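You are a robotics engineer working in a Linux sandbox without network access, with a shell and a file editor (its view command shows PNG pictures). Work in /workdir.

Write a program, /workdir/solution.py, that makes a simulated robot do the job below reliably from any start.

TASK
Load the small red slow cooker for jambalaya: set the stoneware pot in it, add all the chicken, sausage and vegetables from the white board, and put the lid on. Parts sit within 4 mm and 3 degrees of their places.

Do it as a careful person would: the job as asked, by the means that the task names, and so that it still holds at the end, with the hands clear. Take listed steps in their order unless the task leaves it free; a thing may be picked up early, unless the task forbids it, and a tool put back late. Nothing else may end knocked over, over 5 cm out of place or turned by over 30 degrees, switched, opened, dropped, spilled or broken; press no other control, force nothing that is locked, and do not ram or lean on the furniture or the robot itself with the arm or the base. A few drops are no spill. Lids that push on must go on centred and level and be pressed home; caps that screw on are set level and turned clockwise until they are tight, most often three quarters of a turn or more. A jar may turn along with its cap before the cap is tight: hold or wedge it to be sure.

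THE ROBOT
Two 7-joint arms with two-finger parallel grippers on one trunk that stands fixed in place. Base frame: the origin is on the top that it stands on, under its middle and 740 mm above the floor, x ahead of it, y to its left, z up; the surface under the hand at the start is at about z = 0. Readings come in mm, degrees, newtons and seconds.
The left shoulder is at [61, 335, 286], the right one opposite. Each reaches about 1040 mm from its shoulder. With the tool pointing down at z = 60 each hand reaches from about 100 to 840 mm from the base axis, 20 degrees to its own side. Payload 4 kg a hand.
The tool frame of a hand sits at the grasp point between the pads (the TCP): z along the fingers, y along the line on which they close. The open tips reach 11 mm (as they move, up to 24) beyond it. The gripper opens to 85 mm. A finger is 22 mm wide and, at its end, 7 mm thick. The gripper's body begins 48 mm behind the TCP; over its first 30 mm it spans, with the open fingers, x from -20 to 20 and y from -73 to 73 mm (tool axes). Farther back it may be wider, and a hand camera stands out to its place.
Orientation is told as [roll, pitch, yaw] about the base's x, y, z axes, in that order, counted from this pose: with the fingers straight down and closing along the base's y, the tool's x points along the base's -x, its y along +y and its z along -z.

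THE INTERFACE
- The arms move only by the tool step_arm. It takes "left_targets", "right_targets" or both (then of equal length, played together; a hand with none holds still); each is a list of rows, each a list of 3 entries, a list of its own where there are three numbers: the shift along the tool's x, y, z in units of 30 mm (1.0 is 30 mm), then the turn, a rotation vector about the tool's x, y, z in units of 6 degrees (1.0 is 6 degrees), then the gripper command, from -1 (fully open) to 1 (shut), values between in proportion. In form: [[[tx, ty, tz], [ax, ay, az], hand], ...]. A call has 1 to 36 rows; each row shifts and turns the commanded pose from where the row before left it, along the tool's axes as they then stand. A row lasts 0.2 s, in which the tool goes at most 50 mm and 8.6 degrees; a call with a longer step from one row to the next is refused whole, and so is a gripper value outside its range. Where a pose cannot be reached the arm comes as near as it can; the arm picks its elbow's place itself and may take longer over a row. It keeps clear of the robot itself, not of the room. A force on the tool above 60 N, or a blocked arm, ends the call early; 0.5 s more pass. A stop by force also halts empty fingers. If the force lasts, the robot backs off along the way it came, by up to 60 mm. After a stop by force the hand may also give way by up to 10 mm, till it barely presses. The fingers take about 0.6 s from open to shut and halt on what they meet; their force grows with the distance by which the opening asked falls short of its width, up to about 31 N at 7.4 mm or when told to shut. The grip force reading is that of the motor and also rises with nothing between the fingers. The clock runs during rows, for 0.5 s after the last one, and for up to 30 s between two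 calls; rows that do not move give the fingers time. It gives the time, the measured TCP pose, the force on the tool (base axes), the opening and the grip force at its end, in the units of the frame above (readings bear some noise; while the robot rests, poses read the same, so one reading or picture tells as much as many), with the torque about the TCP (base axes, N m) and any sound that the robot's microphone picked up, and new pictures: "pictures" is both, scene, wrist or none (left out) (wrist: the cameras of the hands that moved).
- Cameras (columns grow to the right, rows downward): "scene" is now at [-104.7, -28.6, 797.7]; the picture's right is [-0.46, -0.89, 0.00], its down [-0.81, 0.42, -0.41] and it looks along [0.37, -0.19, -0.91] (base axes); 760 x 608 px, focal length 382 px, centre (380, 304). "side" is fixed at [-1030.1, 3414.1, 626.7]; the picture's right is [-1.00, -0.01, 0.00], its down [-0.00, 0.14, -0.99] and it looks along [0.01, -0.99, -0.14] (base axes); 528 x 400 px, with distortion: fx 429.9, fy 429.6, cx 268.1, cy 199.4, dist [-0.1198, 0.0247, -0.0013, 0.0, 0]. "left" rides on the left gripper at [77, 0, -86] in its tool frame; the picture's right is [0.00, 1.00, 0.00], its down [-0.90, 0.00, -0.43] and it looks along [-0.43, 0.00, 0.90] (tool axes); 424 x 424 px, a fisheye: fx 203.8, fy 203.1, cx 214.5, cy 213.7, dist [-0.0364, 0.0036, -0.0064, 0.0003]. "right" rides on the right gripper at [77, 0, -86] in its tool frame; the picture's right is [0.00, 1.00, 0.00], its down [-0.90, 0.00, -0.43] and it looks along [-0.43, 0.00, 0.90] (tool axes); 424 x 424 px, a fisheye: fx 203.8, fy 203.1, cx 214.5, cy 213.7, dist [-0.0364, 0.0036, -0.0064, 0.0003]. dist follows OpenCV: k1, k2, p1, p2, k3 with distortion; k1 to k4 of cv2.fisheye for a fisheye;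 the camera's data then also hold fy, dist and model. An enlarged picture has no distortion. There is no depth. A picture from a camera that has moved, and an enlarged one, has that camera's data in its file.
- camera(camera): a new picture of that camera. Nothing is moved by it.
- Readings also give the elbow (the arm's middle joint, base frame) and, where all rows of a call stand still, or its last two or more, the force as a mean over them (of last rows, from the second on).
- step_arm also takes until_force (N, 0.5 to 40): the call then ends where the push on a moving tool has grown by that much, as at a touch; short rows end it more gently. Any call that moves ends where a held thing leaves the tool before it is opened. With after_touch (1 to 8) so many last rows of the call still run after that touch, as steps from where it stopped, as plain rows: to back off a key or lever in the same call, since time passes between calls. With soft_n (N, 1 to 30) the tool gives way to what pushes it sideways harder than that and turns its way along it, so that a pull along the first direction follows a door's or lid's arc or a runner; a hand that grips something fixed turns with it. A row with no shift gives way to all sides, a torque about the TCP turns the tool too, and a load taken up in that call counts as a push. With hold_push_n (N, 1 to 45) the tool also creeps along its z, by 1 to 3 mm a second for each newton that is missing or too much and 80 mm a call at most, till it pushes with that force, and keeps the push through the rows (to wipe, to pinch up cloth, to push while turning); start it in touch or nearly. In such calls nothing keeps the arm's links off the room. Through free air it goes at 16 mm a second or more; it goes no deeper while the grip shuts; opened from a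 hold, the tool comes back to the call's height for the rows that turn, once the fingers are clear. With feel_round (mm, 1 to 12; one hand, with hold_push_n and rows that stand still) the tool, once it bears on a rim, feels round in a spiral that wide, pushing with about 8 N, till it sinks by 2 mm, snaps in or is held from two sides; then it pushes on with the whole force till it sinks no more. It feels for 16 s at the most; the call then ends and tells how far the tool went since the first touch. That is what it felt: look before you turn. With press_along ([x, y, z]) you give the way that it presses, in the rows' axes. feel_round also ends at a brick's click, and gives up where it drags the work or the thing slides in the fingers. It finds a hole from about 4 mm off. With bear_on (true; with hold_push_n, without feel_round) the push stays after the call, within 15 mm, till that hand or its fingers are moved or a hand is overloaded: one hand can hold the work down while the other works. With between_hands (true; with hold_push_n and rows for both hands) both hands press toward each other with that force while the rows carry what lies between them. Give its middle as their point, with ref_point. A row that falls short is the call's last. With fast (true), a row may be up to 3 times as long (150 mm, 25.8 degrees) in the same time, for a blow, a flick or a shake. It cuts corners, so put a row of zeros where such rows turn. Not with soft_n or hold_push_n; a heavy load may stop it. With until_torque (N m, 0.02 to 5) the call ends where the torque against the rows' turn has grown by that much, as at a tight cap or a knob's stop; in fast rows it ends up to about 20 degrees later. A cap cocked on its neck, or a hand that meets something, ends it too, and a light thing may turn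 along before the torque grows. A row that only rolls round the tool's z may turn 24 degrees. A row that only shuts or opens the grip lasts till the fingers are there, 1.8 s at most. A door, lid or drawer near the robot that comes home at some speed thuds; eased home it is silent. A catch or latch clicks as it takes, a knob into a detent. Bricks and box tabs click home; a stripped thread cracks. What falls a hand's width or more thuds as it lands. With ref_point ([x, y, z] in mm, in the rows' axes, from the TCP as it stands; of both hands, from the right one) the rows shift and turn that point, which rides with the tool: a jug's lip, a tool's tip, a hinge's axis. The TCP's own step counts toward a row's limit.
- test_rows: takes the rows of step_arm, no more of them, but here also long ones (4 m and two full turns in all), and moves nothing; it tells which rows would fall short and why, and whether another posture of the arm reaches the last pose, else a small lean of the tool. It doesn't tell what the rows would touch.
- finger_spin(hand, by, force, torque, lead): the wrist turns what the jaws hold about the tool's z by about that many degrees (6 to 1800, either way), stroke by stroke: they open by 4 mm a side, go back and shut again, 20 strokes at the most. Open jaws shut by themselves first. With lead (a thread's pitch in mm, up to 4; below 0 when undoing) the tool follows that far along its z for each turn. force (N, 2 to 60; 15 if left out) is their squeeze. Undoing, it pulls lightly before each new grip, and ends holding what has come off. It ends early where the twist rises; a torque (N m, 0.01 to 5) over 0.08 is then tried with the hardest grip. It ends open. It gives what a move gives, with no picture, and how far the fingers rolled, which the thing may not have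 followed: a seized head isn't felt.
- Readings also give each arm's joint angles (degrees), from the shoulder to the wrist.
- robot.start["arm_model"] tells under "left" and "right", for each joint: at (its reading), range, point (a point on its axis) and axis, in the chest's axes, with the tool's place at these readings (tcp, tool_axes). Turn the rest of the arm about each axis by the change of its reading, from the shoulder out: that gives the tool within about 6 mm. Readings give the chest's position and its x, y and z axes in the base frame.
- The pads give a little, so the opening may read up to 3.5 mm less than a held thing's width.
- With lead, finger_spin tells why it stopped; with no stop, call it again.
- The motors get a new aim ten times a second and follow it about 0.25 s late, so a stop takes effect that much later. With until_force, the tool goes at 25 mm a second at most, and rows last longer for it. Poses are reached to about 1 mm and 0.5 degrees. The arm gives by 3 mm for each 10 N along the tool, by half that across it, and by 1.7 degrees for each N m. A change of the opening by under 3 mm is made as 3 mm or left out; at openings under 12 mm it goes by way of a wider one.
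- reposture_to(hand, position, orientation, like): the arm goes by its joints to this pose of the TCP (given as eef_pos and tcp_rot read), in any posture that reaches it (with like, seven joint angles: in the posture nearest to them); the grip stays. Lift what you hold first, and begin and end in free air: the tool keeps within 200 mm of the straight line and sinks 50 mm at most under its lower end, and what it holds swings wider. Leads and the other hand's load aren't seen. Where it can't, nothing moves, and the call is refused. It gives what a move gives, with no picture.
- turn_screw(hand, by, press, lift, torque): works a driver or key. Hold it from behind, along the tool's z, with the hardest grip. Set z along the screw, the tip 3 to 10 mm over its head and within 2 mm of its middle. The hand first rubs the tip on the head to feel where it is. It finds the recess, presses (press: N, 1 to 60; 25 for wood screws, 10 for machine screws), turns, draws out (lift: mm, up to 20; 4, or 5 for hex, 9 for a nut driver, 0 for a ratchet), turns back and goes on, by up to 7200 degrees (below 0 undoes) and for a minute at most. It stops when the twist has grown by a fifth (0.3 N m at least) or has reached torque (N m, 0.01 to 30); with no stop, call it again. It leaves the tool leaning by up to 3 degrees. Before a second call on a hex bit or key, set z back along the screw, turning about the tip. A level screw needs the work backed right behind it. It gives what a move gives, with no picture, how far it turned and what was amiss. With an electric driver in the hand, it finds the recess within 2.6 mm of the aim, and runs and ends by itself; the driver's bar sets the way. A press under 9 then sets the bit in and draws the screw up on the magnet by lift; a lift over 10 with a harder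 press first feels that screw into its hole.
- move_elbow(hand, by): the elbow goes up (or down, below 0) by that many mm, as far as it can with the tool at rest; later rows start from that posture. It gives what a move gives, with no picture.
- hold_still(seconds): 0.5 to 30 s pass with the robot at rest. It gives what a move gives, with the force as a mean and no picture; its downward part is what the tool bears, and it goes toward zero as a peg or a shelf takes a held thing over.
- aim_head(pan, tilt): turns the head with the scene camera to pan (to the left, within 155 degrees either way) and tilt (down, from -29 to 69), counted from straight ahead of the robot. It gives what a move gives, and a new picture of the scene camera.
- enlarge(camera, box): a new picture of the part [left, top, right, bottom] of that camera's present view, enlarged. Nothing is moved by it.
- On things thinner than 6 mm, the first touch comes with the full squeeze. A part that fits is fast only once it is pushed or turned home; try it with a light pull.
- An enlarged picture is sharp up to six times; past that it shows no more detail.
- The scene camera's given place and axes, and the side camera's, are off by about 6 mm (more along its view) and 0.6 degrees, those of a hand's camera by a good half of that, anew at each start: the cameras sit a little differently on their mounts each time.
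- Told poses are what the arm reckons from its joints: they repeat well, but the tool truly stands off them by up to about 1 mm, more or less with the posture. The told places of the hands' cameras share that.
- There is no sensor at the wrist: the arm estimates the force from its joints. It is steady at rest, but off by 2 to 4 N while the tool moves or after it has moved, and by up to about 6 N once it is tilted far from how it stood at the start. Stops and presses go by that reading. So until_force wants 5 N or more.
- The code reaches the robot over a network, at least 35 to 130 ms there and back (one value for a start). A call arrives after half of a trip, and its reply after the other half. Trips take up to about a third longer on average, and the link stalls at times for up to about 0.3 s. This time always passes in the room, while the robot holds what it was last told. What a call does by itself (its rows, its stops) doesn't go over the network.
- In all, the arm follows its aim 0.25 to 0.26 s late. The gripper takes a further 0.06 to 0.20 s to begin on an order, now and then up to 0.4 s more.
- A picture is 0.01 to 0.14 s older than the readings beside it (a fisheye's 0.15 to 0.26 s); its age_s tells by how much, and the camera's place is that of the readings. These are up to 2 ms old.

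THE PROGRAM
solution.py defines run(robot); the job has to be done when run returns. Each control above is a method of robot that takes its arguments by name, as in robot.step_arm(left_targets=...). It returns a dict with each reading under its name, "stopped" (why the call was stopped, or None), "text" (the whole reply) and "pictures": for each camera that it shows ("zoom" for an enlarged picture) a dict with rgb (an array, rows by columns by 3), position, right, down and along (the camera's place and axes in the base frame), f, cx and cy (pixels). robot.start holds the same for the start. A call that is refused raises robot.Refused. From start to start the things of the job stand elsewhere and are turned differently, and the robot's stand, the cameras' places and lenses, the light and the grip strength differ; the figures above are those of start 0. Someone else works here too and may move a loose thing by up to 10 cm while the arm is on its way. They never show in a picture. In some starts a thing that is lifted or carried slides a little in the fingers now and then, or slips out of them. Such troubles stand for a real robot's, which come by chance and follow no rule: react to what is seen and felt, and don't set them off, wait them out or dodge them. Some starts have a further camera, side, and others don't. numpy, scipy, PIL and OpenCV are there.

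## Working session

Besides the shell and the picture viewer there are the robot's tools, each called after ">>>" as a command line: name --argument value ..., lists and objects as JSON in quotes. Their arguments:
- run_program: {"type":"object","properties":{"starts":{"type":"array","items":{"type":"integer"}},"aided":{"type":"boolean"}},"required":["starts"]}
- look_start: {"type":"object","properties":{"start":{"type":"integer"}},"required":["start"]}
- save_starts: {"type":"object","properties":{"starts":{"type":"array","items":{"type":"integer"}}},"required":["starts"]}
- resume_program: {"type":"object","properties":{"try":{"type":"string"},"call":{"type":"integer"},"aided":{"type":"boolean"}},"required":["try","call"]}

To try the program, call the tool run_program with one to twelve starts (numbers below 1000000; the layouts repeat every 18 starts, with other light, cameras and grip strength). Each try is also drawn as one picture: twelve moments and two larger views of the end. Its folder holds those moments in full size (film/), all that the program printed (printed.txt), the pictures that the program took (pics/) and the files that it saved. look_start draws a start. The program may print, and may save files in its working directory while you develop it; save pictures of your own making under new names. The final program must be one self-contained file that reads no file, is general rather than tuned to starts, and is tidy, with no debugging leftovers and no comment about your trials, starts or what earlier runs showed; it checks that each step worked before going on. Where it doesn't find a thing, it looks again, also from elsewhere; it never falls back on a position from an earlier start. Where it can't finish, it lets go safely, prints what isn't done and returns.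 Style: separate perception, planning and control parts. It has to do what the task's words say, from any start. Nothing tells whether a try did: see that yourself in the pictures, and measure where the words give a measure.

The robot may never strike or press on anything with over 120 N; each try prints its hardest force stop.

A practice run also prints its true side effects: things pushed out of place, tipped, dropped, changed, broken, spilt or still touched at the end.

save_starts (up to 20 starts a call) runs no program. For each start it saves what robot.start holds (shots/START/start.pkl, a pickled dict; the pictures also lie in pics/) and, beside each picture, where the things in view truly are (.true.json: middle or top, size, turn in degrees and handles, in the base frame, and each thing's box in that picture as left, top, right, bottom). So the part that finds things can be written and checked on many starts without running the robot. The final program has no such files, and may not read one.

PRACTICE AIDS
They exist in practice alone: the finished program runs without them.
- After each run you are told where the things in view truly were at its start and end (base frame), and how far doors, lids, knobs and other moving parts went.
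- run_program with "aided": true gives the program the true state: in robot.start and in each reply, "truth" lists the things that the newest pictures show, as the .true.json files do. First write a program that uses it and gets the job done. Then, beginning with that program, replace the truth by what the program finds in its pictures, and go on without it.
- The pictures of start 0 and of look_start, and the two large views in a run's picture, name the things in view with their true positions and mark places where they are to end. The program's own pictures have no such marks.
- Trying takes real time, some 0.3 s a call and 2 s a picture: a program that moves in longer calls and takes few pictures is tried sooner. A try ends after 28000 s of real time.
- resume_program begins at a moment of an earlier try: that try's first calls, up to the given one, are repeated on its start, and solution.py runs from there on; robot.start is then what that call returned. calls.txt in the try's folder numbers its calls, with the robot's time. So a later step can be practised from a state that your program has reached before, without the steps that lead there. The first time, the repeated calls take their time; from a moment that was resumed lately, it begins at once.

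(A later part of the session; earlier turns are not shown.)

View /workdir/h.png

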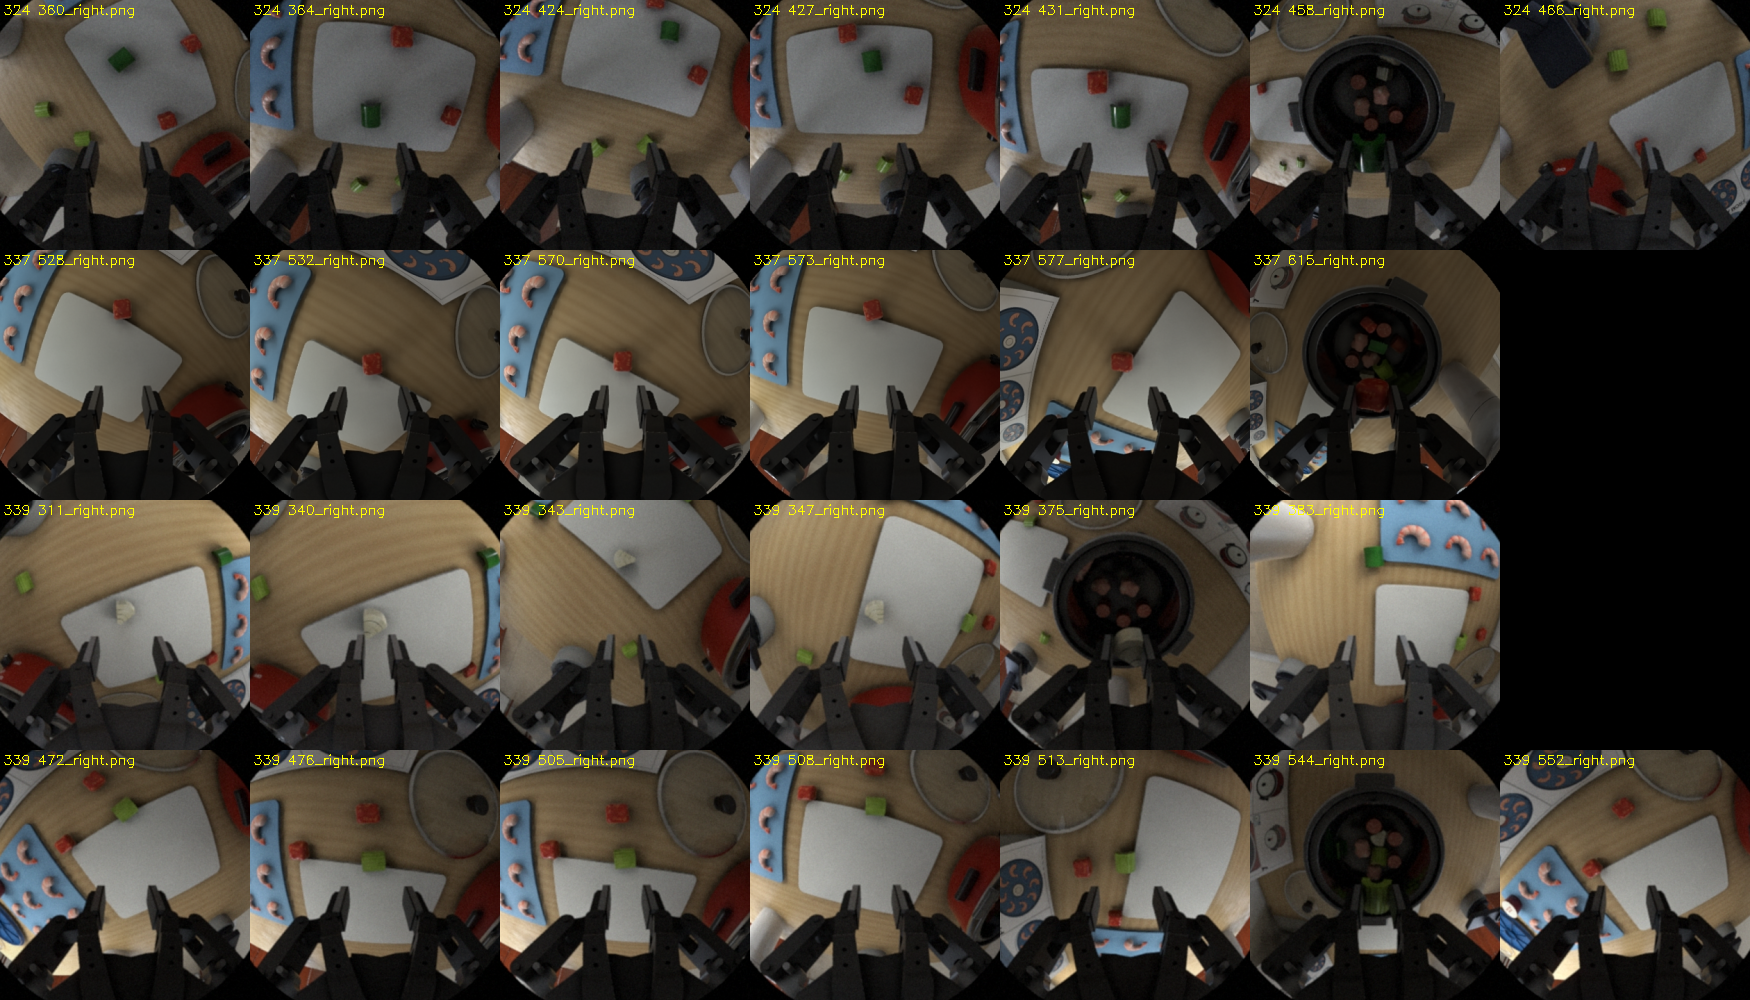

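>>> run_program --starts '[342,343,344,345,346,347]'

```text
start 342: the program ran to its end; ended at 1092 s after 670 calls; force stops 0; side effects: none; picture: runs/072_start342/film.png
truly, at the start (base frame, mm): small red slow cooker middle [306.0, -190.0, 59.0], turned -90.0 degrees; black stoneware pot middle [286.0, -476.0, 48.0], turned -84.0 degrees; chicken piece middle [333.0, 53.0, 20.0], turned -175.0 degrees; chicken piece middle [307.0, 1.0, 20.0], turned -146.0 degrees; tomato chunk middle [336.0, 107.0, 18.0], turned 9.0 degrees; tomato chunk middle [240.0, 5.0, 18.0], turned 173.0 degrees; celery piece middle [84.0, 42.0, 9.0], turned 159.0 degrees; celery piece middle [49.0, 135.0, 9.0], turned 154.0 degrees; bell pepper piece middle [221.0, 131.0, 17.0], turned 9.0 degrees; onion wedge middle [420.0, 147.0, 10.0], turned 121.0 degrees; sausage piece middle [151.0, 111.0, 17.0], turned 82.0 degrees; sausage piece middle [390.0, 207.0, 12.0], turned -101.0 degrees; sausage piece middle [244.0, 178.0, 20.0], turned -101.0 degrees; small glass lid middle [504.0, -46.0, 26.0], turned -95.0 degrees; jambalaya leaflet middle [561.0, -405.0, 133.0], turned -86.0 degrees; shrimp platter leaflet middle [592.0, 285.0, 133.0], turned -90.0 degrees
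truly, at the end (base frame, mm): small red slow cooker middle [306.0, -190.0, 59.0], turned -90.0 degrees; black stoneware pot middle [298.0, -189.0, 84.0], turned -89.0 degrees; chicken piece middle [287.0, -170.0, 54.0], turned -153.0 degrees; chicken piece middle [345.0, -190.0, 54.0], turned -178.0 degrees; tomato chunk middle [350.0, -152.0, 57.0], turned 153.0 degrees; tomato chunk middle [264.0, -239.0, 56.0], turned 138.0 degrees; celery piece middle [295.0, -134.0, 65.0], turned -169.0 degrees; celery piece middle [246.0, -154.0, 54.0], turned 36.0 degrees; bell pepper piece middle [320.0, -152.0, 72.0], turned 60.0 degrees; onion wedge middle [322.0, -156.0, 52.0], turned 86.0 degrees; sausage piece middle [326.0, -235.0, 54.0], turned 18.0 degrees; sausage piece middle [287.0, -209.0, 54.0], turned -71.0 degrees; sausage piece middle [255.0, -190.0, 54.0], turned -146.0 degrees; small glass lid middle [299.0, -190.0, 150.0], turned -95.0 degrees; jambalaya leaflet middle [561.0, -405.0, 133.0], turned -86.0 degrees; cooked shrimp middle [219.0, 475.0, 16.0], turned -20.0 degrees
truly, parts that move: small cooker dial turns from 0 (shut) to 180 (open) degrees: 0 at the start, 0 to 0 on the way, 0 at the end
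The cooker is loaded.

start 343: the program ran to its end; ended at 956 s after 583 calls; force stops 0; side effects: none; picture: runs/072_start343/film.png
truly, at the start (base frame, mm): small red slow cooker middle [356.0, -140.0, 59.0], turned -90.0 degrees; black stoneware pot middle [320.0, -481.0, 48.0], turned -138.0 degrees; chicken piece middle [358.0, 97.0, 20.0], turned 115.0 degrees; chicken piece middle [262.0, 32.0, 20.0], turned 78.0 degrees; tomato chunk middle [469.0, 212.0, 10.0], turned -81.0 degrees; tomato chunk middle [372.0, 170.0, 18.0], turned -26.0 degrees; celery piece middle [269.0, 108.0, 17.0], turned 108.0 degrees; celery piece middle [315.0, 300.0, 14.0], turned 143.0 degrees; bell pepper piece middle [144.0, 157.0, 9.0], turned -33.0 degrees; onion wedge middle [139.0, 90.0, 10.0], turned -171.0 degrees; sausage piece middle [159.0, 9.0, 12.0], turned 48.0 degrees; sausage piece middle [177.0, -172.0, 12.0], turned 61.0 degrees; sausage piece middle [102.0, 229.0, 12.0], turned -134.0 degrees; small glass lid middle [567.0, 5.0, 26.0], turned -99.0 degrees; small cooker dial middle [227.0, -140.0, 49.0], turned to 0.0 degrees (shut 0.0, open 180.0); jambalaya leaflet middle [634.0, -331.0, 133.0], turned -90.0 degrees
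truly, at the end (base frame, mm): small red slow cooker middle [356.0, -140.0, 59.0], turned -90.0 degrees; black stoneware pot middle [349.0, -140.0, 84.0], turned -89.0 degrees; chicken piece middle [372.0, -179.0, 54.0], turned 120.0 degrees; chicken piece middle [338.0, -120.0, 54.0], turned 60.0 degrees; tomato chunk middle [358.0, -143.0, 58.0], turned -39.0 degrees; tomato chunk middle [311.0, -118.0, 77.0], turned -28.0 degrees; celery piece middle [303.0, -130.0, 55.0], turned -167.0 degrees; celery piece middle [350.0, -96.0, 74.0], turned 90.0 degrees; onion wedge middle [353.0, -98.0, 52.0], turned 122.0 degrees; sausage piece middle [328.0, -179.0, 54.0], turned -24.0 degrees; sausage piece middle [380.0, -124.0, 54.0], turned 128.0 degrees; sausage piece middle [301.0, -160.0, 56.0], turned -74.0 degrees; small glass lid middle [349.0, -140.0, 150.0], turned -99.0 degrees; cooked shrimp middle [269.0, 525.0, 16.0], turned -20.0 degrees; cooked shrimp middle [268.0, 442.0, 16.0], turned 20.0 degrees; jambalaya leaflet middle [634.0, -331.0, 133.0], turned -90.0 degrees
truly, parts that move: small cooker dial turns from 0 (shut) to 180 (open) degrees: 0 at the start, 0 to 0 on the way, 0 at the end
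The cooker is loaded.

start 344: the program ran to its end; ended at 1367 s after 828 calls; force stops 0; side effects: none; picture: runs/072_start344/film.png
truly, at the start (base frame, mm): small red slow cooker middle [304.0, -392.0, 59.0], turned -83.0 degrees; black stoneware pot middle [242.0, -705.0, 48.0], turned -7.0 degrees; chicken piece middle [112.0, -51.0, 12.0], turned 10.0 degrees; chicken piece middle [110.0, -236.0, 12.0], turned 31.0 degrees; tomato chunk middle [475.0, -31.0, 10.0], turned -91.0 degrees; tomato chunk middle [372.0, -9.0, 18.0], turned 81.0 degrees; celery piece middle [44.0, -160.0, 9.0], turned -65.0 degrees; celery piece middle [370.0, -81.0, 17.0], turned 139.0 degrees; bell pepper piece middle [286.0, -155.0, 17.0], turned -51.0 degrees; onion wedge middle [308.0, -76.0, 18.0], turned 136.0 degrees; sausage piece middle [289.0, -12.0, 20.0], turned -147.0 degrees; sausage piece middle [157.0, 42.0, 12.0], turned -97.0 degrees; sausage piece middle [217.0, -93.0, 20.0], turned -65.0 degrees; small glass lid middle [554.0, -243.0, 26.0], turned -90.0 degrees; shrimp platter leaflet middle [642.0, 85.0, 133.0], turned -90.0 degrees; cooked shrimp middle [449.0, 109.0, 16.0], turned -5.0 degrees
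truly, at the end (base frame, mm): small red slow cooker middle [304.0, -392.0, 59.0], turned -83.0 degrees; black stoneware pot middle [297.0, -392.0, 84.0], turned -82.0 degrees; chicken piece middle [308.0, -376.0, 54.0], turned -94.0 degrees; chicken piece middle [346.0, -422.0, 54.0], turned -30.0 degrees; tomato chunk middle [340.0, -396.0, 71.0], turned 5.0 degrees; tomato chunk middle [325.0, -332.0, 58.0], turned -113.0 degrees; celery piece middle [300.0, -448.0, 64.0], turned -168.0 degrees; sausage piece middle [309.0, -411.0, 54.0], turned -176.0 degrees; sausage piece middle [342.0, -372.0, 54.0], turned -177.0 degrees; sausage piece middle [275.0, -432.0, 54.0], turned 178.0 degrees; small glass lid middle [297.0, -393.0, 150.0], turned -89.0 degrees; small cooker dial middle [176.0, -408.0, 49.0], turned to 0.0 degrees (shut 0.0, open 180.0)
truly, parts that move: small cooker dial turns from 0 (shut) to 180 (open) degrees: 0 at the start, 0 to 0 on the way, 0 at the end
The cooker is loaded.

start 345: the program ran to its end; ended at 1043 s after 667 calls; force stops 0; side effects: none; picture: runs/072_start345/film.png
truly, at the start (base frame, mm): small red slow cooker middle [264.0, -250.0, 59.0], turned -86.0 degrees; black stoneware pot middle [265.0, -552.0, 48.0], turned -100.0 degrees; chicken piece middle [198.0, -63.0, 20.0], turned 152.0 degrees; chicken piece middle [334.0, 127.0, 20.0], turned -157.0 degrees; tomato chunk middle [274.0, 4.0, 18.0], turned 18.0 degrees; tomato chunk middle [423.0, 145.0, 10.0], turned -81.0 degrees; celery piece middle [187.0, 5.0, 17.0], turned 144.0 degrees; celery piece middle [252.0, 197.0, 13.0], turned -108.0 degrees; bell pepper piece middle [433.0, 85.0, 9.0], turned 118.0 degrees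; onion wedge middle [44.0, -142.0, 10.0], turned 40.0 degrees; sausage piece middle [108.0, 53.0, 12.0], turned -92.0 degrees; sausage piece middle [343.0, 18.0, 20.0], turned 120.0 degrees; sausage piece middle [317.0, 183.0, 17.0], turned 116.0 degrees; small glass lid middle [509.0, -95.0, 26.0], turned -81.0 degrees; shrimp platter leaflet middle [592.0, 235.0, 133.0], turned -90.0 degrees; jambalaya leaflet middle [579.0, -447.0, 133.0], turned -85.0 degrees
truly, at the end (base frame, mm): small red slow cooker middle [263.0, -250.0, 59.0], turned -86.0 degrees; black stoneware pot middle [255.0, -250.0, 84.0], turned -86.0 degrees; chicken piece middle [252.0, -203.0, 54.0], turned 87.0 degrees; chicken piece middle [300.0, -251.0, 54.0], turned -178.0 degrees; tomato chunk middle [299.0, -213.0, 83.0], turned 35.0 degrees; tomato chunk middle [269.0, -268.0, 59.0], turned -79.0 degrees; celery piece middle [276.0, -302.0, 51.0], turned 149.0 degrees; celery piece middle [303.0, -252.0, 75.0], turned 162.0 degrees; bell pepper piece middle [313.0, -223.0, 58.0], turned 110.0 degrees; onion wedge middle [303.0, -287.0, 52.0], turned -16.0 degrees; sausage piece middle [225.0, -251.0, 56.0], turned -7.0 degrees; sausage piece middle [291.0, -205.0, 56.0], turned -175.0 degrees; sausage piece middle [271.0, -230.0, 63.0], turned 171.0 degrees; small glass lid middle [256.0, -250.0, 150.0], turned -81.0 degrees; cooked shrimp middle [222.0, 425.0, 16.0], turned -19.0 degrees; blue shrimp platter middle [318.0, 630.0, 12.0], turned -90.0 degrees
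truly, parts that move: small cooker dial turns from 0 (shut) to 180 (open) degrees: 0 at the start, 0 to 0 on the way, 0 at the end
The cooker is loaded.

start 346: the program ran to its end; ended at 1154 s after 716 calls; force stops 0; side effects: none; picture: runs/072_start346/film.png
truly, at the start (base frame, mm): small red slow cooker middle [356.0, -290.0, 59.0], turned -90.0 degrees; black stoneware pot middle [368.0, -611.0, 48.0], turned 26.0 degrees; chicken piece middle [505.0, 79.0, 12.0], turned -125.0 degrees; chicken piece middle [75.0, 91.0, 12.0], turned 89.0 degrees; tomato chunk middle [130.0, 200.0, 10.0], turned 83.0 degrees; tomato chunk middle [105.0, -101.0, 10.0], turned -60.0 degrees; celery piece middle [318.0, 143.0, 9.0], turned 97.0 degrees; celery piece middle [172.0, -258.0, 9.0], turned -1.0 degrees; bell pepper piece middle [178.0, -68.0, 9.0], turned -2.0 degrees; onion wedge middle [372.0, -27.0, 18.0], turned 30.0 degrees; sausage piece middle [294.0, -50.0, 20.0], turned 90.0 degrees; sausage piece middle [412.0, 115.0, 16.0], turned 128.0 degrees; sausage piece middle [294.0, 0.0, 20.0], turned 64.0 degrees; small glass lid middle [548.0, -149.0, 26.0], turned -100.0 degrees; jambalaya leaflet middle [642.0, -490.0, 133.0], turned -90.0 degrees; small cooker dial middle [227.0, -290.0, 49.0], turned to 0.0 degrees (shut 0.0, open 180.0)
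truly, at the end (base frame, mm): small red slow cooker middle [356.0, -290.0, 59.0], turned -90.0 degrees; black stoneware pot middle [348.0, -290.0, 84.0], turned 90.0 degrees; chicken piece middle [359.0, -274.0, 54.0], turned 179.0 degrees; tomato chunk middle [316.0, -273.0, 76.0], turned -92.0 degrees; celery piece middle [380.0, -274.0, 74.0], turned 105.0 degrees; onion wedge middle [395.0, -290.0, 52.0], turned -21.0 degrees; small glass lid middle [349.0, -291.0, 150.0], turned -100.0 degrees; blue shrimp platter middle [368.0, 580.0, 12.0], turned -90.0 degrees
truly, parts that move: small cooker dial turns from 0 (shut) to 180 (open) degrees: 0 at the start, 0 to 0 on the way, 0 at the end
The cooker is loaded.

start 347: the program ran to its end; ended at 961 s after 593 calls; force stops 0; side effects: none; picture: runs/072_start347/film.png
truly, at the start (base frame, mm): small red slow cooker middle [355.0, -290.0, 59.0], turned -90.0 degrees; black stoneware pot middle [315.0, -614.0, 48.0], turned 31.0 degrees; chicken piece middle [57.0, 84.0, 12.0], turned -43.0 degrees; chicken piece middle [391.0, -87.0, 20.0], turned 104.0 degrees; tomato chunk middle [126.0, -92.0, 10.0], turned -82.0 degrees; tomato chunk middle [221.0, 86.0, 18.0], turned 12.0 degrees; celery piece middle [351.0, 103.0, 17.0], turned -122.0 degrees; celery piece middle [471.0, 21.0, 9.0], turned -62.0 degrees; bell pepper piece middle [233.0, 154.0, 14.0], turned -68.0 degrees; onion wedge middle [282.0, -71.0, 18.0], turned 56.0 degrees; sausage piece middle [114.0, -192.0, 12.0], turned 169.0 degrees; sausage piece middle [444.0, 96.0, 12.0], turned 12.0 degrees; sausage piece middle [52.0, -83.0, 12.0], turned -147.0 degrees; small glass lid middle [548.0, -142.0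, 26.0], turned -95.0 degrees; shrimp platter leaflet middle [642.0, 185.0, 133.0], turned -90.0 degrees; cooked shrimp middle [457.0, 197.0, 16.0], turned -9.0 degrees
truly, at the end (base frame, mm): small red slow cooker middle [355.0, -290.0, 59.0], turned -90.0 degrees; black stoneware pot middle [348.0, -290.0, 84.0], turned 90.0 degrees; chicken piece middle [363.0, -267.0, 54.0], turned -78.0 degrees; chicken piece middle [309.0, -312.0, 54.0], turned 32.0 degrees; tomato chunk middle [392.0, -286.0, 58.0], turned -87.0 degrees; tomato chunk middle [323.0, -331.0, 75.0], turned -110.0 degrees; celery piece middle [323.0, -352.0, 55.0], turned 157.0 degrees; celery piece middle [340.0, -303.0, 74.0], turned -120.0 degrees; bell pepper piece middle [372.0, -330.0, 75.0], turned 118.0 degrees; onion wedge middle [358.0, -302.0, 52.0], turned 3.0 degrees; sausage piece middle [394.0, -316.0, 54.0], turned 48.0 degrees; sausage piece middle [349.0, -334.0, 54.0], turned -172.0 degrees; sausage piece middle [312.0, -271.0, 54.0], turned -130.0 degrees; small glass lid middle [347.0, -291.0, 150.0], turned -95.0 degrees; small cooker dial middle [226.0, -289.0, 49.0], turned to 0.0 degrees (shut 0.0, open 180.0); blue shrimp platter middle [368.0, 580.0, 12.0], turned -90.0 degrees
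truly, parts that move: small cooker dial turns from 0 (shut) to 180 (open) degrees: 0 at the start, 0 to 0 on the way, 0 at the end
The cooker is loaded.
```

>>> run_program --starts '[348,349,350,351,352,353]'

```text
start 348: the program ran to its end; ended at 988 s after 642 calls; force stops 0; side effects: none; picture: runs/073_start348/film.png
truly, at the start (base frame, mm): small red slow cooker middle [306.0, -240.0, 59.0], turned -90.0 degrees; black stoneware pot middle [263.0, -520.0, 48.0], turned 11.0 degrees; chicken piece middle [165.0, 113.0, 20.0], turned -58.0 degrees; chicken piece middle [417.0, 168.0, 12.0], turned 123.0 degrees; tomato chunk middle [300.0, -74.0, 18.0], turned 97.0 degrees; tomato chunk middle [92.0, -33.0, 10.0], turned 65.0 degrees; celery piece middle [232.0, -53.0, 17.0], turned 49.0 degrees; celery piece middle [98.0, 196.0, 9.0], turned 39.0 degrees; bell pepper piece middle [449.0, 106.0, 9.0], turned 134.0 degrees; onion wedge middle [103.0, 25.0, 10.0], turned -88.0 degrees; sausage piece middle [241.0, 6.0, 20.0], turned -115.0 degrees; sausage piece middle [93.0, -147.0, 12.0], turned -33.0 degrees; sausage piece middle [8.0, 120.0, 12.0], turned 89.0 degrees; small glass lid middle [541.0, -111.0, 26.0], turned -87.0 degrees; shrimp platter leaflet middle [592.0, 235.0, 133.0], turned -90.0 degrees; cooked shrimp middle [399.0, 259.0, 16.0], turned -5.0 degrees
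truly, at the end (base frame, mm): small red slow cooker middle [306.0, -240.0, 59.0], turned -90.0 degrees; black stoneware pot middle [298.0, -240.0, 84.0], turned 91.0 degrees; chicken piece middle [338.0, -213.0, 54.0], turned -150.0 degrees; chicken piece middle [263.0, -218.0, 54.0], turned 150.0 degrees; tomato chunk middle [360.0, -242.0, 58.0], turned 30.0 degrees; tomato chunk middle [264.0, -291.0, 52.0], turned -77.0 degrees; celery piece middle [311.0, -285.0, 81.0], turned 1.0 degrees; celery piece middle [313.0, -234.0, 59.0], turned -58.0 degrees; bell pepper piece middle [323.0, -286.0, 59.0], turned 120.0 degrees; onion wedge middle [302.0, -295.0, 57.0], turned 4.0 degrees; sausage piece middle [299.0, -197.0, 54.0], turned -118.0 degrees; sausage piece middle [297.0, -255.0, 54.0], turned -49.0 degrees; sausage piece middle [336.0, -260.0, 54.0], turned 59.0 degrees; small glass lid middle [298.0, -240.0, 150.0], turned -87.0 degrees; cooked shrimp middle [219.0, 425.0, 16.0], turned -20.0 degrees; blue shrimp platter middle [318.0, 630.0, 12.0], turned -90.0 degrees
truly, parts that move: small cooker dial turns from 0 (shut) to 180 (open) degrees: 0 at the start, 0 to 0 on the way, 0 at the end
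The cooker is loaded.

start 349: the program ran to its end; ended at 930 s after 597 calls; force stops 0; side effects: none; picture: runs/073_start349/film.png
truly, at the start (base frame, mm): small red slow cooker middle [356.0, -190.0, 59.0], turned -90.0 degrees; black stoneware pot middle [264.0, -494.0, 48.0], turned 106.0 degrees; chicken piece middle [248.0, 259.0, 17.0], turned -91.0 degrees; chicken piece middle [379.0, 82.0, 20.0], turned 100.0 degrees; tomato chunk middle [504.0, 150.0, 10.0], turned -42.0 degrees; tomato chunk middle [130.0, -141.0, 10.0], turned -179.0 degrees; celery piece middle [387.0, 243.0, 13.0], turned -156.0 degrees; celery piece middle [296.0, 201.0, 17.0], turned -107.0 degrees; bell pepper piece middle [154.0, 35.0, 9.0], turned -114.0 degrees; onion wedge middle [245.0, 130.0, 18.0], turned 126.0 degrees; sausage piece middle [118.0, 207.0, 12.0], turned 13.0 degrees; sausage piece middle [83.0, 28.0, 12.0], turned -48.0 degrees; sausage piece middle [185.0, 36.0, 14.0], turned -93.0 degrees; small glass lid middle [539.0, -57.0, 26.0], turned -92.0 degrees; shrimp platter leaflet middle [642.0, 285.0, 133.0], turned -90.0 degrees; cooked shrimp middle [436.0, 314.0, 16.0], turned -6.0 degrees
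truly, at the end (base frame, mm): small red slow cooker middle [356.0, -190.0, 59.0], turned -90.0 degrees; black stoneware pot middle [348.0, -188.0, 84.0], turned 89.0 degrees; chicken piece middle [316.0, -168.0, 54.0], turned 152.0 degrees; chicken piece middle [386.0, -167.0, 54.0], turned 28.0 degrees; tomato chunk middle [303.0, -204.0, 57.0], turned -15.0 degrees; tomato chunk middle [391.0, -212.0, 69.0], turned 63.0 degrees; celery piece middle [408.0, -201.0, 51.0], turned -83.0 degrees; celery piece middle [343.0, -183.0, 73.0], turned -174.0 degrees; bell pepper piece middle [343.0, -200.0, 59.0], turned -138.0 degrees; onion wedge middle [369.0, -198.0, 51.0], turned -17.0 degrees; sausage piece middle [327.0, -229.0, 54.0], turned -110.0 degrees; sausage piece middle [378.0, -238.0, 54.0], turned -115.0 degrees; sausage piece middle [350.0, -145.0, 56.0], turned 180.0 degrees; small glass lid middle [349.0, -189.0, 150.0], turned -92.0 degrees; cooked shrimp middle [261.0, 482.0, 16.0], turned -19.0 degrees; jambalaya leaflet middle [616.0, -400.0, 133.0], turned -96.0 degrees
truly, parts that move: small cooker dial turns from 0 (shut) to 180 (open) degrees: 0 at the start, 0 to 0 on the way, 0 at the end
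The cooker is loaded.

start 350: the program ran to its end; ended at 1057 s after 644 calls; force stops 0; side effects: none; picture: runs/073_start350/film.png
truly, at the start (base frame, mm): small red slow cooker middle [356.0, -290.0, 59.0], turned -90.0 degrees; black stoneware pot middle [217.0, -573.0, 48.0], turned -170.0 degrees; chicken piece middle [467.0, 14.0, 12.0], turned 139.0 degrees; chicken piece middle [137.0, -130.0, 12.0], turned 5.0 degrees; tomato chunk middle [462.0, 94.0, 10.0], turned -177.0 degrees; tomato chunk middle [392.0, -59.0, 18.0], turned -89.0 degrees; celery piece middle [363.0, 83.0, 17.0], turned 4.0 degrees; celery piece middle [146.0, 130.0, 9.0], turned 53.0 degrees; bell pepper piece middle [124.0, -53.0, 9.0], turned -143.0 degrees; onion wedge middle [143.0, -195.0, 10.0], turned 98.0 degrees; sausage piece middle [214.0, 51.0, 20.0], turned -95.0 degrees; sausage piece middle [357.0, 27.0, 20.0], turned -28.0 degrees; sausage piece middle [195.0, -252.0, 12.0], turned 69.0 degrees; small glass lid middle [574.0, -150.0, 26.0], turned -95.0 degrees; jambalaya leaflet middle [606.0, -487.0, 133.0], turned -93.0 degrees; shrimp platter leaflet middle [642.0, 185.0, 133.0], turned -90.0 degrees
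truly, at the end (base frame, mm): small red slow cooker middle [356.0, -290.0, 59.0], turned -90.0 degrees; black stoneware pot middle [348.0, -290.0, 84.0], turned -90.0 degrees; chicken piece middle [369.0, -330.0, 54.0], turned 119.0 degrees; chicken piece middle [312.0, -270.0, 54.0], turned -31.0 degrees; tomato chunk middle [338.0, -336.0, 56.0], turned 58.0 degrees; tomato chunk middle [403.0, -321.0, 57.0], turned -67.0 degrees; celery piece middle [348.0, -291.0, 83.0], turned -60.0 degrees; celery piece middle [367.0, -260.0, 73.0], turned -28.0 degrees; bell pepper piece middle [337.0, -291.0, 58.0], turned 129.0 degrees; onion wedge middle [368.0, -271.0, 52.0], turned 34.0 degrees; sausage piece middle [309.0, -313.0, 54.0], turned -162.0 degrees; sausage piece middle [391.0, -290.0, 54.0], turned -87.0 degrees; small glass lid middle [348.0, -290.0, 150.0], turned -96.0 degrees; small cooker dial middle [227.0, -290.0, 49.0], turned to 0.0 degrees (shut 0.0, open 180.0); blue shrimp platter middle [368.0, 580.0, 12.0], turned -90.0 degrees
truly, parts that move: small cooker dial turns from 0 (shut) to 180 (open) degrees: 0 at the start, 0 to 0 on the way, 0 at the end
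The cooker is loaded.

start 351: the program ran to its end; ended at 1007 s after 653 calls; force stops 0; side effects: none; picture: runs/073_start351/film.png
truly, at the start (base frame, mm): small red slow cooker middle [356.0, -190.0, 59.0], turned -90.0 degrees; black stoneware pot middle [271.0, -484.0, 48.0], turned -89.0 degrees; chicken piece middle [270.0, 165.0, 20.0], turned 152.0 degrees; chicken piece middle [170.0, 266.0, 12.0], turned 129.0 degrees; tomato chunk middle [505.0, 90.0, 10.0], turned -83.0 degrees; tomato chunk middle [447.0, 16.0, 10.0], turned -108.0 degrees; celery piece middle [251.0, -14.0, 17.0], turned 29.0 degrees; celery piece middle [483.0, 180.0, 9.0], turned -97.0 degrees; bell pepper piece middle [154.0, 40.0, 9.0], turned -105.0 degrees; onion wedge middle [153.0, -48.0, 10.0], turned -116.0 degrees; sausage piece middle [221.0, 74.0, 20.0], turned 10.0 degrees; sausage piece middle [379.0, 241.0, 12.0], turned -89.0 degrees; sausage piece middle [150.0, -118.0, 12.0], turned 20.0 degrees; small glass lid middle [587.0, -60.0, 26.0], turned -88.0 degrees; jambalaya leaflet middle [634.0, -407.0, 133.0], turned -91.0 degrees; shrimp platter leaflet middle [642.0, 285.0, 133.0], turned -90.0 degrees
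truly, at the end (base frame, mm): small red slow cooker middle [356.0, -190.0, 59.0], turned -90.0 degrees; black stoneware pot middle [348.0, -191.0, 84.0], turned -90.0 degrees; chicken piece middle [325.0, -154.0, 54.0], turned 115.0 degrees; chicken piece middle [403.0, -191.0, 54.0], turned 179.0 degrees; tomato chunk middle [354.0, -128.0, 56.0], turned -170.0 degrees; tomato chunk middle [391.0, -176.0, 79.0], turned -148.0 degrees; celery piece middle [384.0, -218.0, 51.0], turned -33.0 degrees; celery piece middle [355.0, -174.0, 75.0], turned -72.0 degrees; bell pepper piece middle [388.0, -169.0, 56.0], turned -145.0 degrees; onion wedge middle [350.0, -192.0, 52.0], turned -144.0 degrees; sausage piece middle [302.0, -190.0, 54.0], turned 13.0 degrees; sausage piece middle [369.0, -153.0, 54.0], turned -118.0 degrees; sausage piece middle [347.0, -229.0, 54.0], turned -29.0 degrees; small glass lid middle [348.0, -191.0, 150.0], turned -88.0 degrees; cooked shrimp middle [269.0, 475.0, 16.0], turned -20.0 degrees; small cooker dial middle [227.0, -190.0, 49.0], turned to 0.0 degrees (shut 0.0, open 180.0)
truly, parts that move: small cooker dial turns from 0 (shut) to 180 (open) degrees: 0 at the start, 0 to 0 on the way, 0 at the end
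The cooker is loaded.

start 352: the program ran to its end; ended at 1052 s after 654 calls; force stops 0; side effects: none; picture: runs/073_start352/film.png
truly, at the start (base frame, mm): small red slow cooker middle [356.0, -290.0, 59.0], turned -90.0 degrees; black stoneware pot middle [186.0, -590.0, 48.0], turned -92.0 degrees; chicken piece middle [110.0, -48.0, 12.0], turned 113.0 degrees; chicken piece middle [484.0, 0.0, 12.0], turned 135.0 degrees; tomato chunk middle [446.0, -78.0, 10.0], turned 89.0 degrees; tomato chunk middle [231.0, -18.0, 18.0], turned 2.0 degrees; celery piece middle [394.0, 134.0, 13.0], turned 156.0 degrees; celery piece middle [271.0, 34.0, 17.0], turned 145.0 degrees; bell pepper piece middle [478.0, 64.0, 9.0], turned -5.0 degrees; onion wedge middle [298.0, -59.0, 18.0], turned 9.0 degrees; sausage piece middle [287.0, 97.0, 20.0], turned -34.0 degrees; sausage piece middle [106.0, 96.0, 12.0], turned -124.0 degrees; sausage piece middle [450.0, 119.0, 12.0], turned -43.0 degrees; small glass lid middle [571.0, -150.0, 26.0], turned -99.0 degrees; cooked shrimp middle [449.0, 209.0, 16.0], turned -5.0 degrees; shrimp platter leaflet middle [642.0, 185.0, 133.0], turned -90.0 degrees
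truly, at the end (base frame, mm): small red slow cooker middle [356.0, -290.0, 59.0], turned -90.0 degrees; black stoneware pot middle [347.0, -290.0, 84.0], turned -91.0 degrees; chicken piece middle [385.0, -289.0, 54.0], turned 95.0 degrees; chicken piece middle [339.0, -272.0, 54.0], turned 150.0 degrees; tomato chunk middle [323.0, -250.0, 67.0], turned 122.0 degrees; tomato chunk middle [319.0, -345.0, 56.0], turned -47.0 degrees; celery piece middle [370.0, -253.0, 72.0], turned 147.0 degrees; sausage piece middle [338.0, -309.0, 54.0], turned -49.0 degrees; sausage piece middle [304.0, -290.0, 54.0], turned 148.0 degrees; sausage piece middle [369.0, -329.0, 54.0], turned 33.0 degrees; small glass lid middle [348.0, -290.0, 150.0], turned -99.0 degrees; small cooker dial middle [227.0, -290.0, 49.0], turned to 0.0 degrees (shut 0.0, open 180.0); blue shrimp platter middle [368.0, 580.0, 12.0], turned -90.0 degrees
truly, parts that move: small cooker dial turns from 0 (shut) to 180 (open) degrees: 0 at the start, 0 to 0 on the way, 0 at the end
The cooker is loaded.

start 353: the program ran to its end; ended at 965 s after 593 calls; force stops 0; side effects: none; picture: runs/073_start353/film.png
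truly, at the start (base frame, mm): small red slow cooker middle [301.0, -284.0, 59.0], turned -88.0 degrees; black stoneware pot middle [320.0, -592.0, 48.0], turned 9.0 degrees; chicken piece middle [177.0, -20.0, 20.0], turned -36.0 degrees; chicken piece middle [91.0, -160.0, 12.0], turned 8.0 degrees; tomato chunk middle [284.0, 2.0, 18.0], turned -97.0 degrees; tomato chunk middle [78.0, 105.0, 10.0], turned 113.0 degrees; celery piece middle [179.0, 107.0, 17.0], turned -8.0 degrees; celery piece middle [403.0, 116.0, 9.0], turned -156.0 degrees; bell pepper piece middle [240.0, 115.0, 17.0], turned -38.0 degrees; onion wedge middle [225.0, 51.0, 18.0], turned 173.0 degrees; sausage piece middle [3.0, 93.0, 12.0], turned 44.0 degrees; sausage piece middle [96.0, -36.0, 12.0], turned 49.0 degrees; sausage piece middle [425.0, 22.0, 12.0], turned 144.0 degrees; small glass lid middle [523.0, -157.0, 26.0], turned -90.0 degrees; shrimp platter leaflet middle [592.0, 185.0, 133.0], turned -90.0 degrees; jambalaya leaflet middle [584.0, -493.0, 133.0], turned -92.0 degrees
truly, at the end (base frame, mm): small red slow cooker middle [301.0, -283.0, 59.0], turned -88.0 degrees; black stoneware pot middle [292.0, -284.0, 84.0], turned 92.0 degrees; chicken piece middle [332.0, -262.0, 54.0], turned -150.0 degrees; chicken piece middle [339.0, -312.0, 54.0], turned -32.0 degrees; tomato chunk middle [315.0, -291.0, 52.0], turned -127.0 degrees; tomato chunk middle [328.0, -228.0, 59.0], turned 145.0 degrees; celery piece middle [314.0, -344.0, 60.0], turned -28.0 degrees; celery piece middle [288.0, -244.0, 75.0], turned -79.0 degrees; bell pepper piece middle [265.0, -249.0, 60.0], turned -55.0 degrees; sausage piece middle [297.0, -225.0, 56.0], turned 167.0 degrees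; sausage piece middle [289.0, -272.0, 54.0], turned 4.0 degrees; sausage piece middle [293.0, -329.0, 54.0], turned 58.0 degrees; small glass lid middle [292.0, -285.0, 150.0], turned -89.0 degrees; blue shrimp platter middle [318.0, 580.0, 12.0], turned -90.0 degrees; cooked shrimp middle [219.0, 375.0, 16.0], turned -20.0 degrees; cooked shrimp middle [310.0, 375.0, 16.0], turned -30.0 degrees
truly, parts that move: small cooker dial turns from 0 (shut) to 180 (open) degrees: 0 at the start, 0 to 0 on the way, 0 at the end
The cooker is loaded.
```

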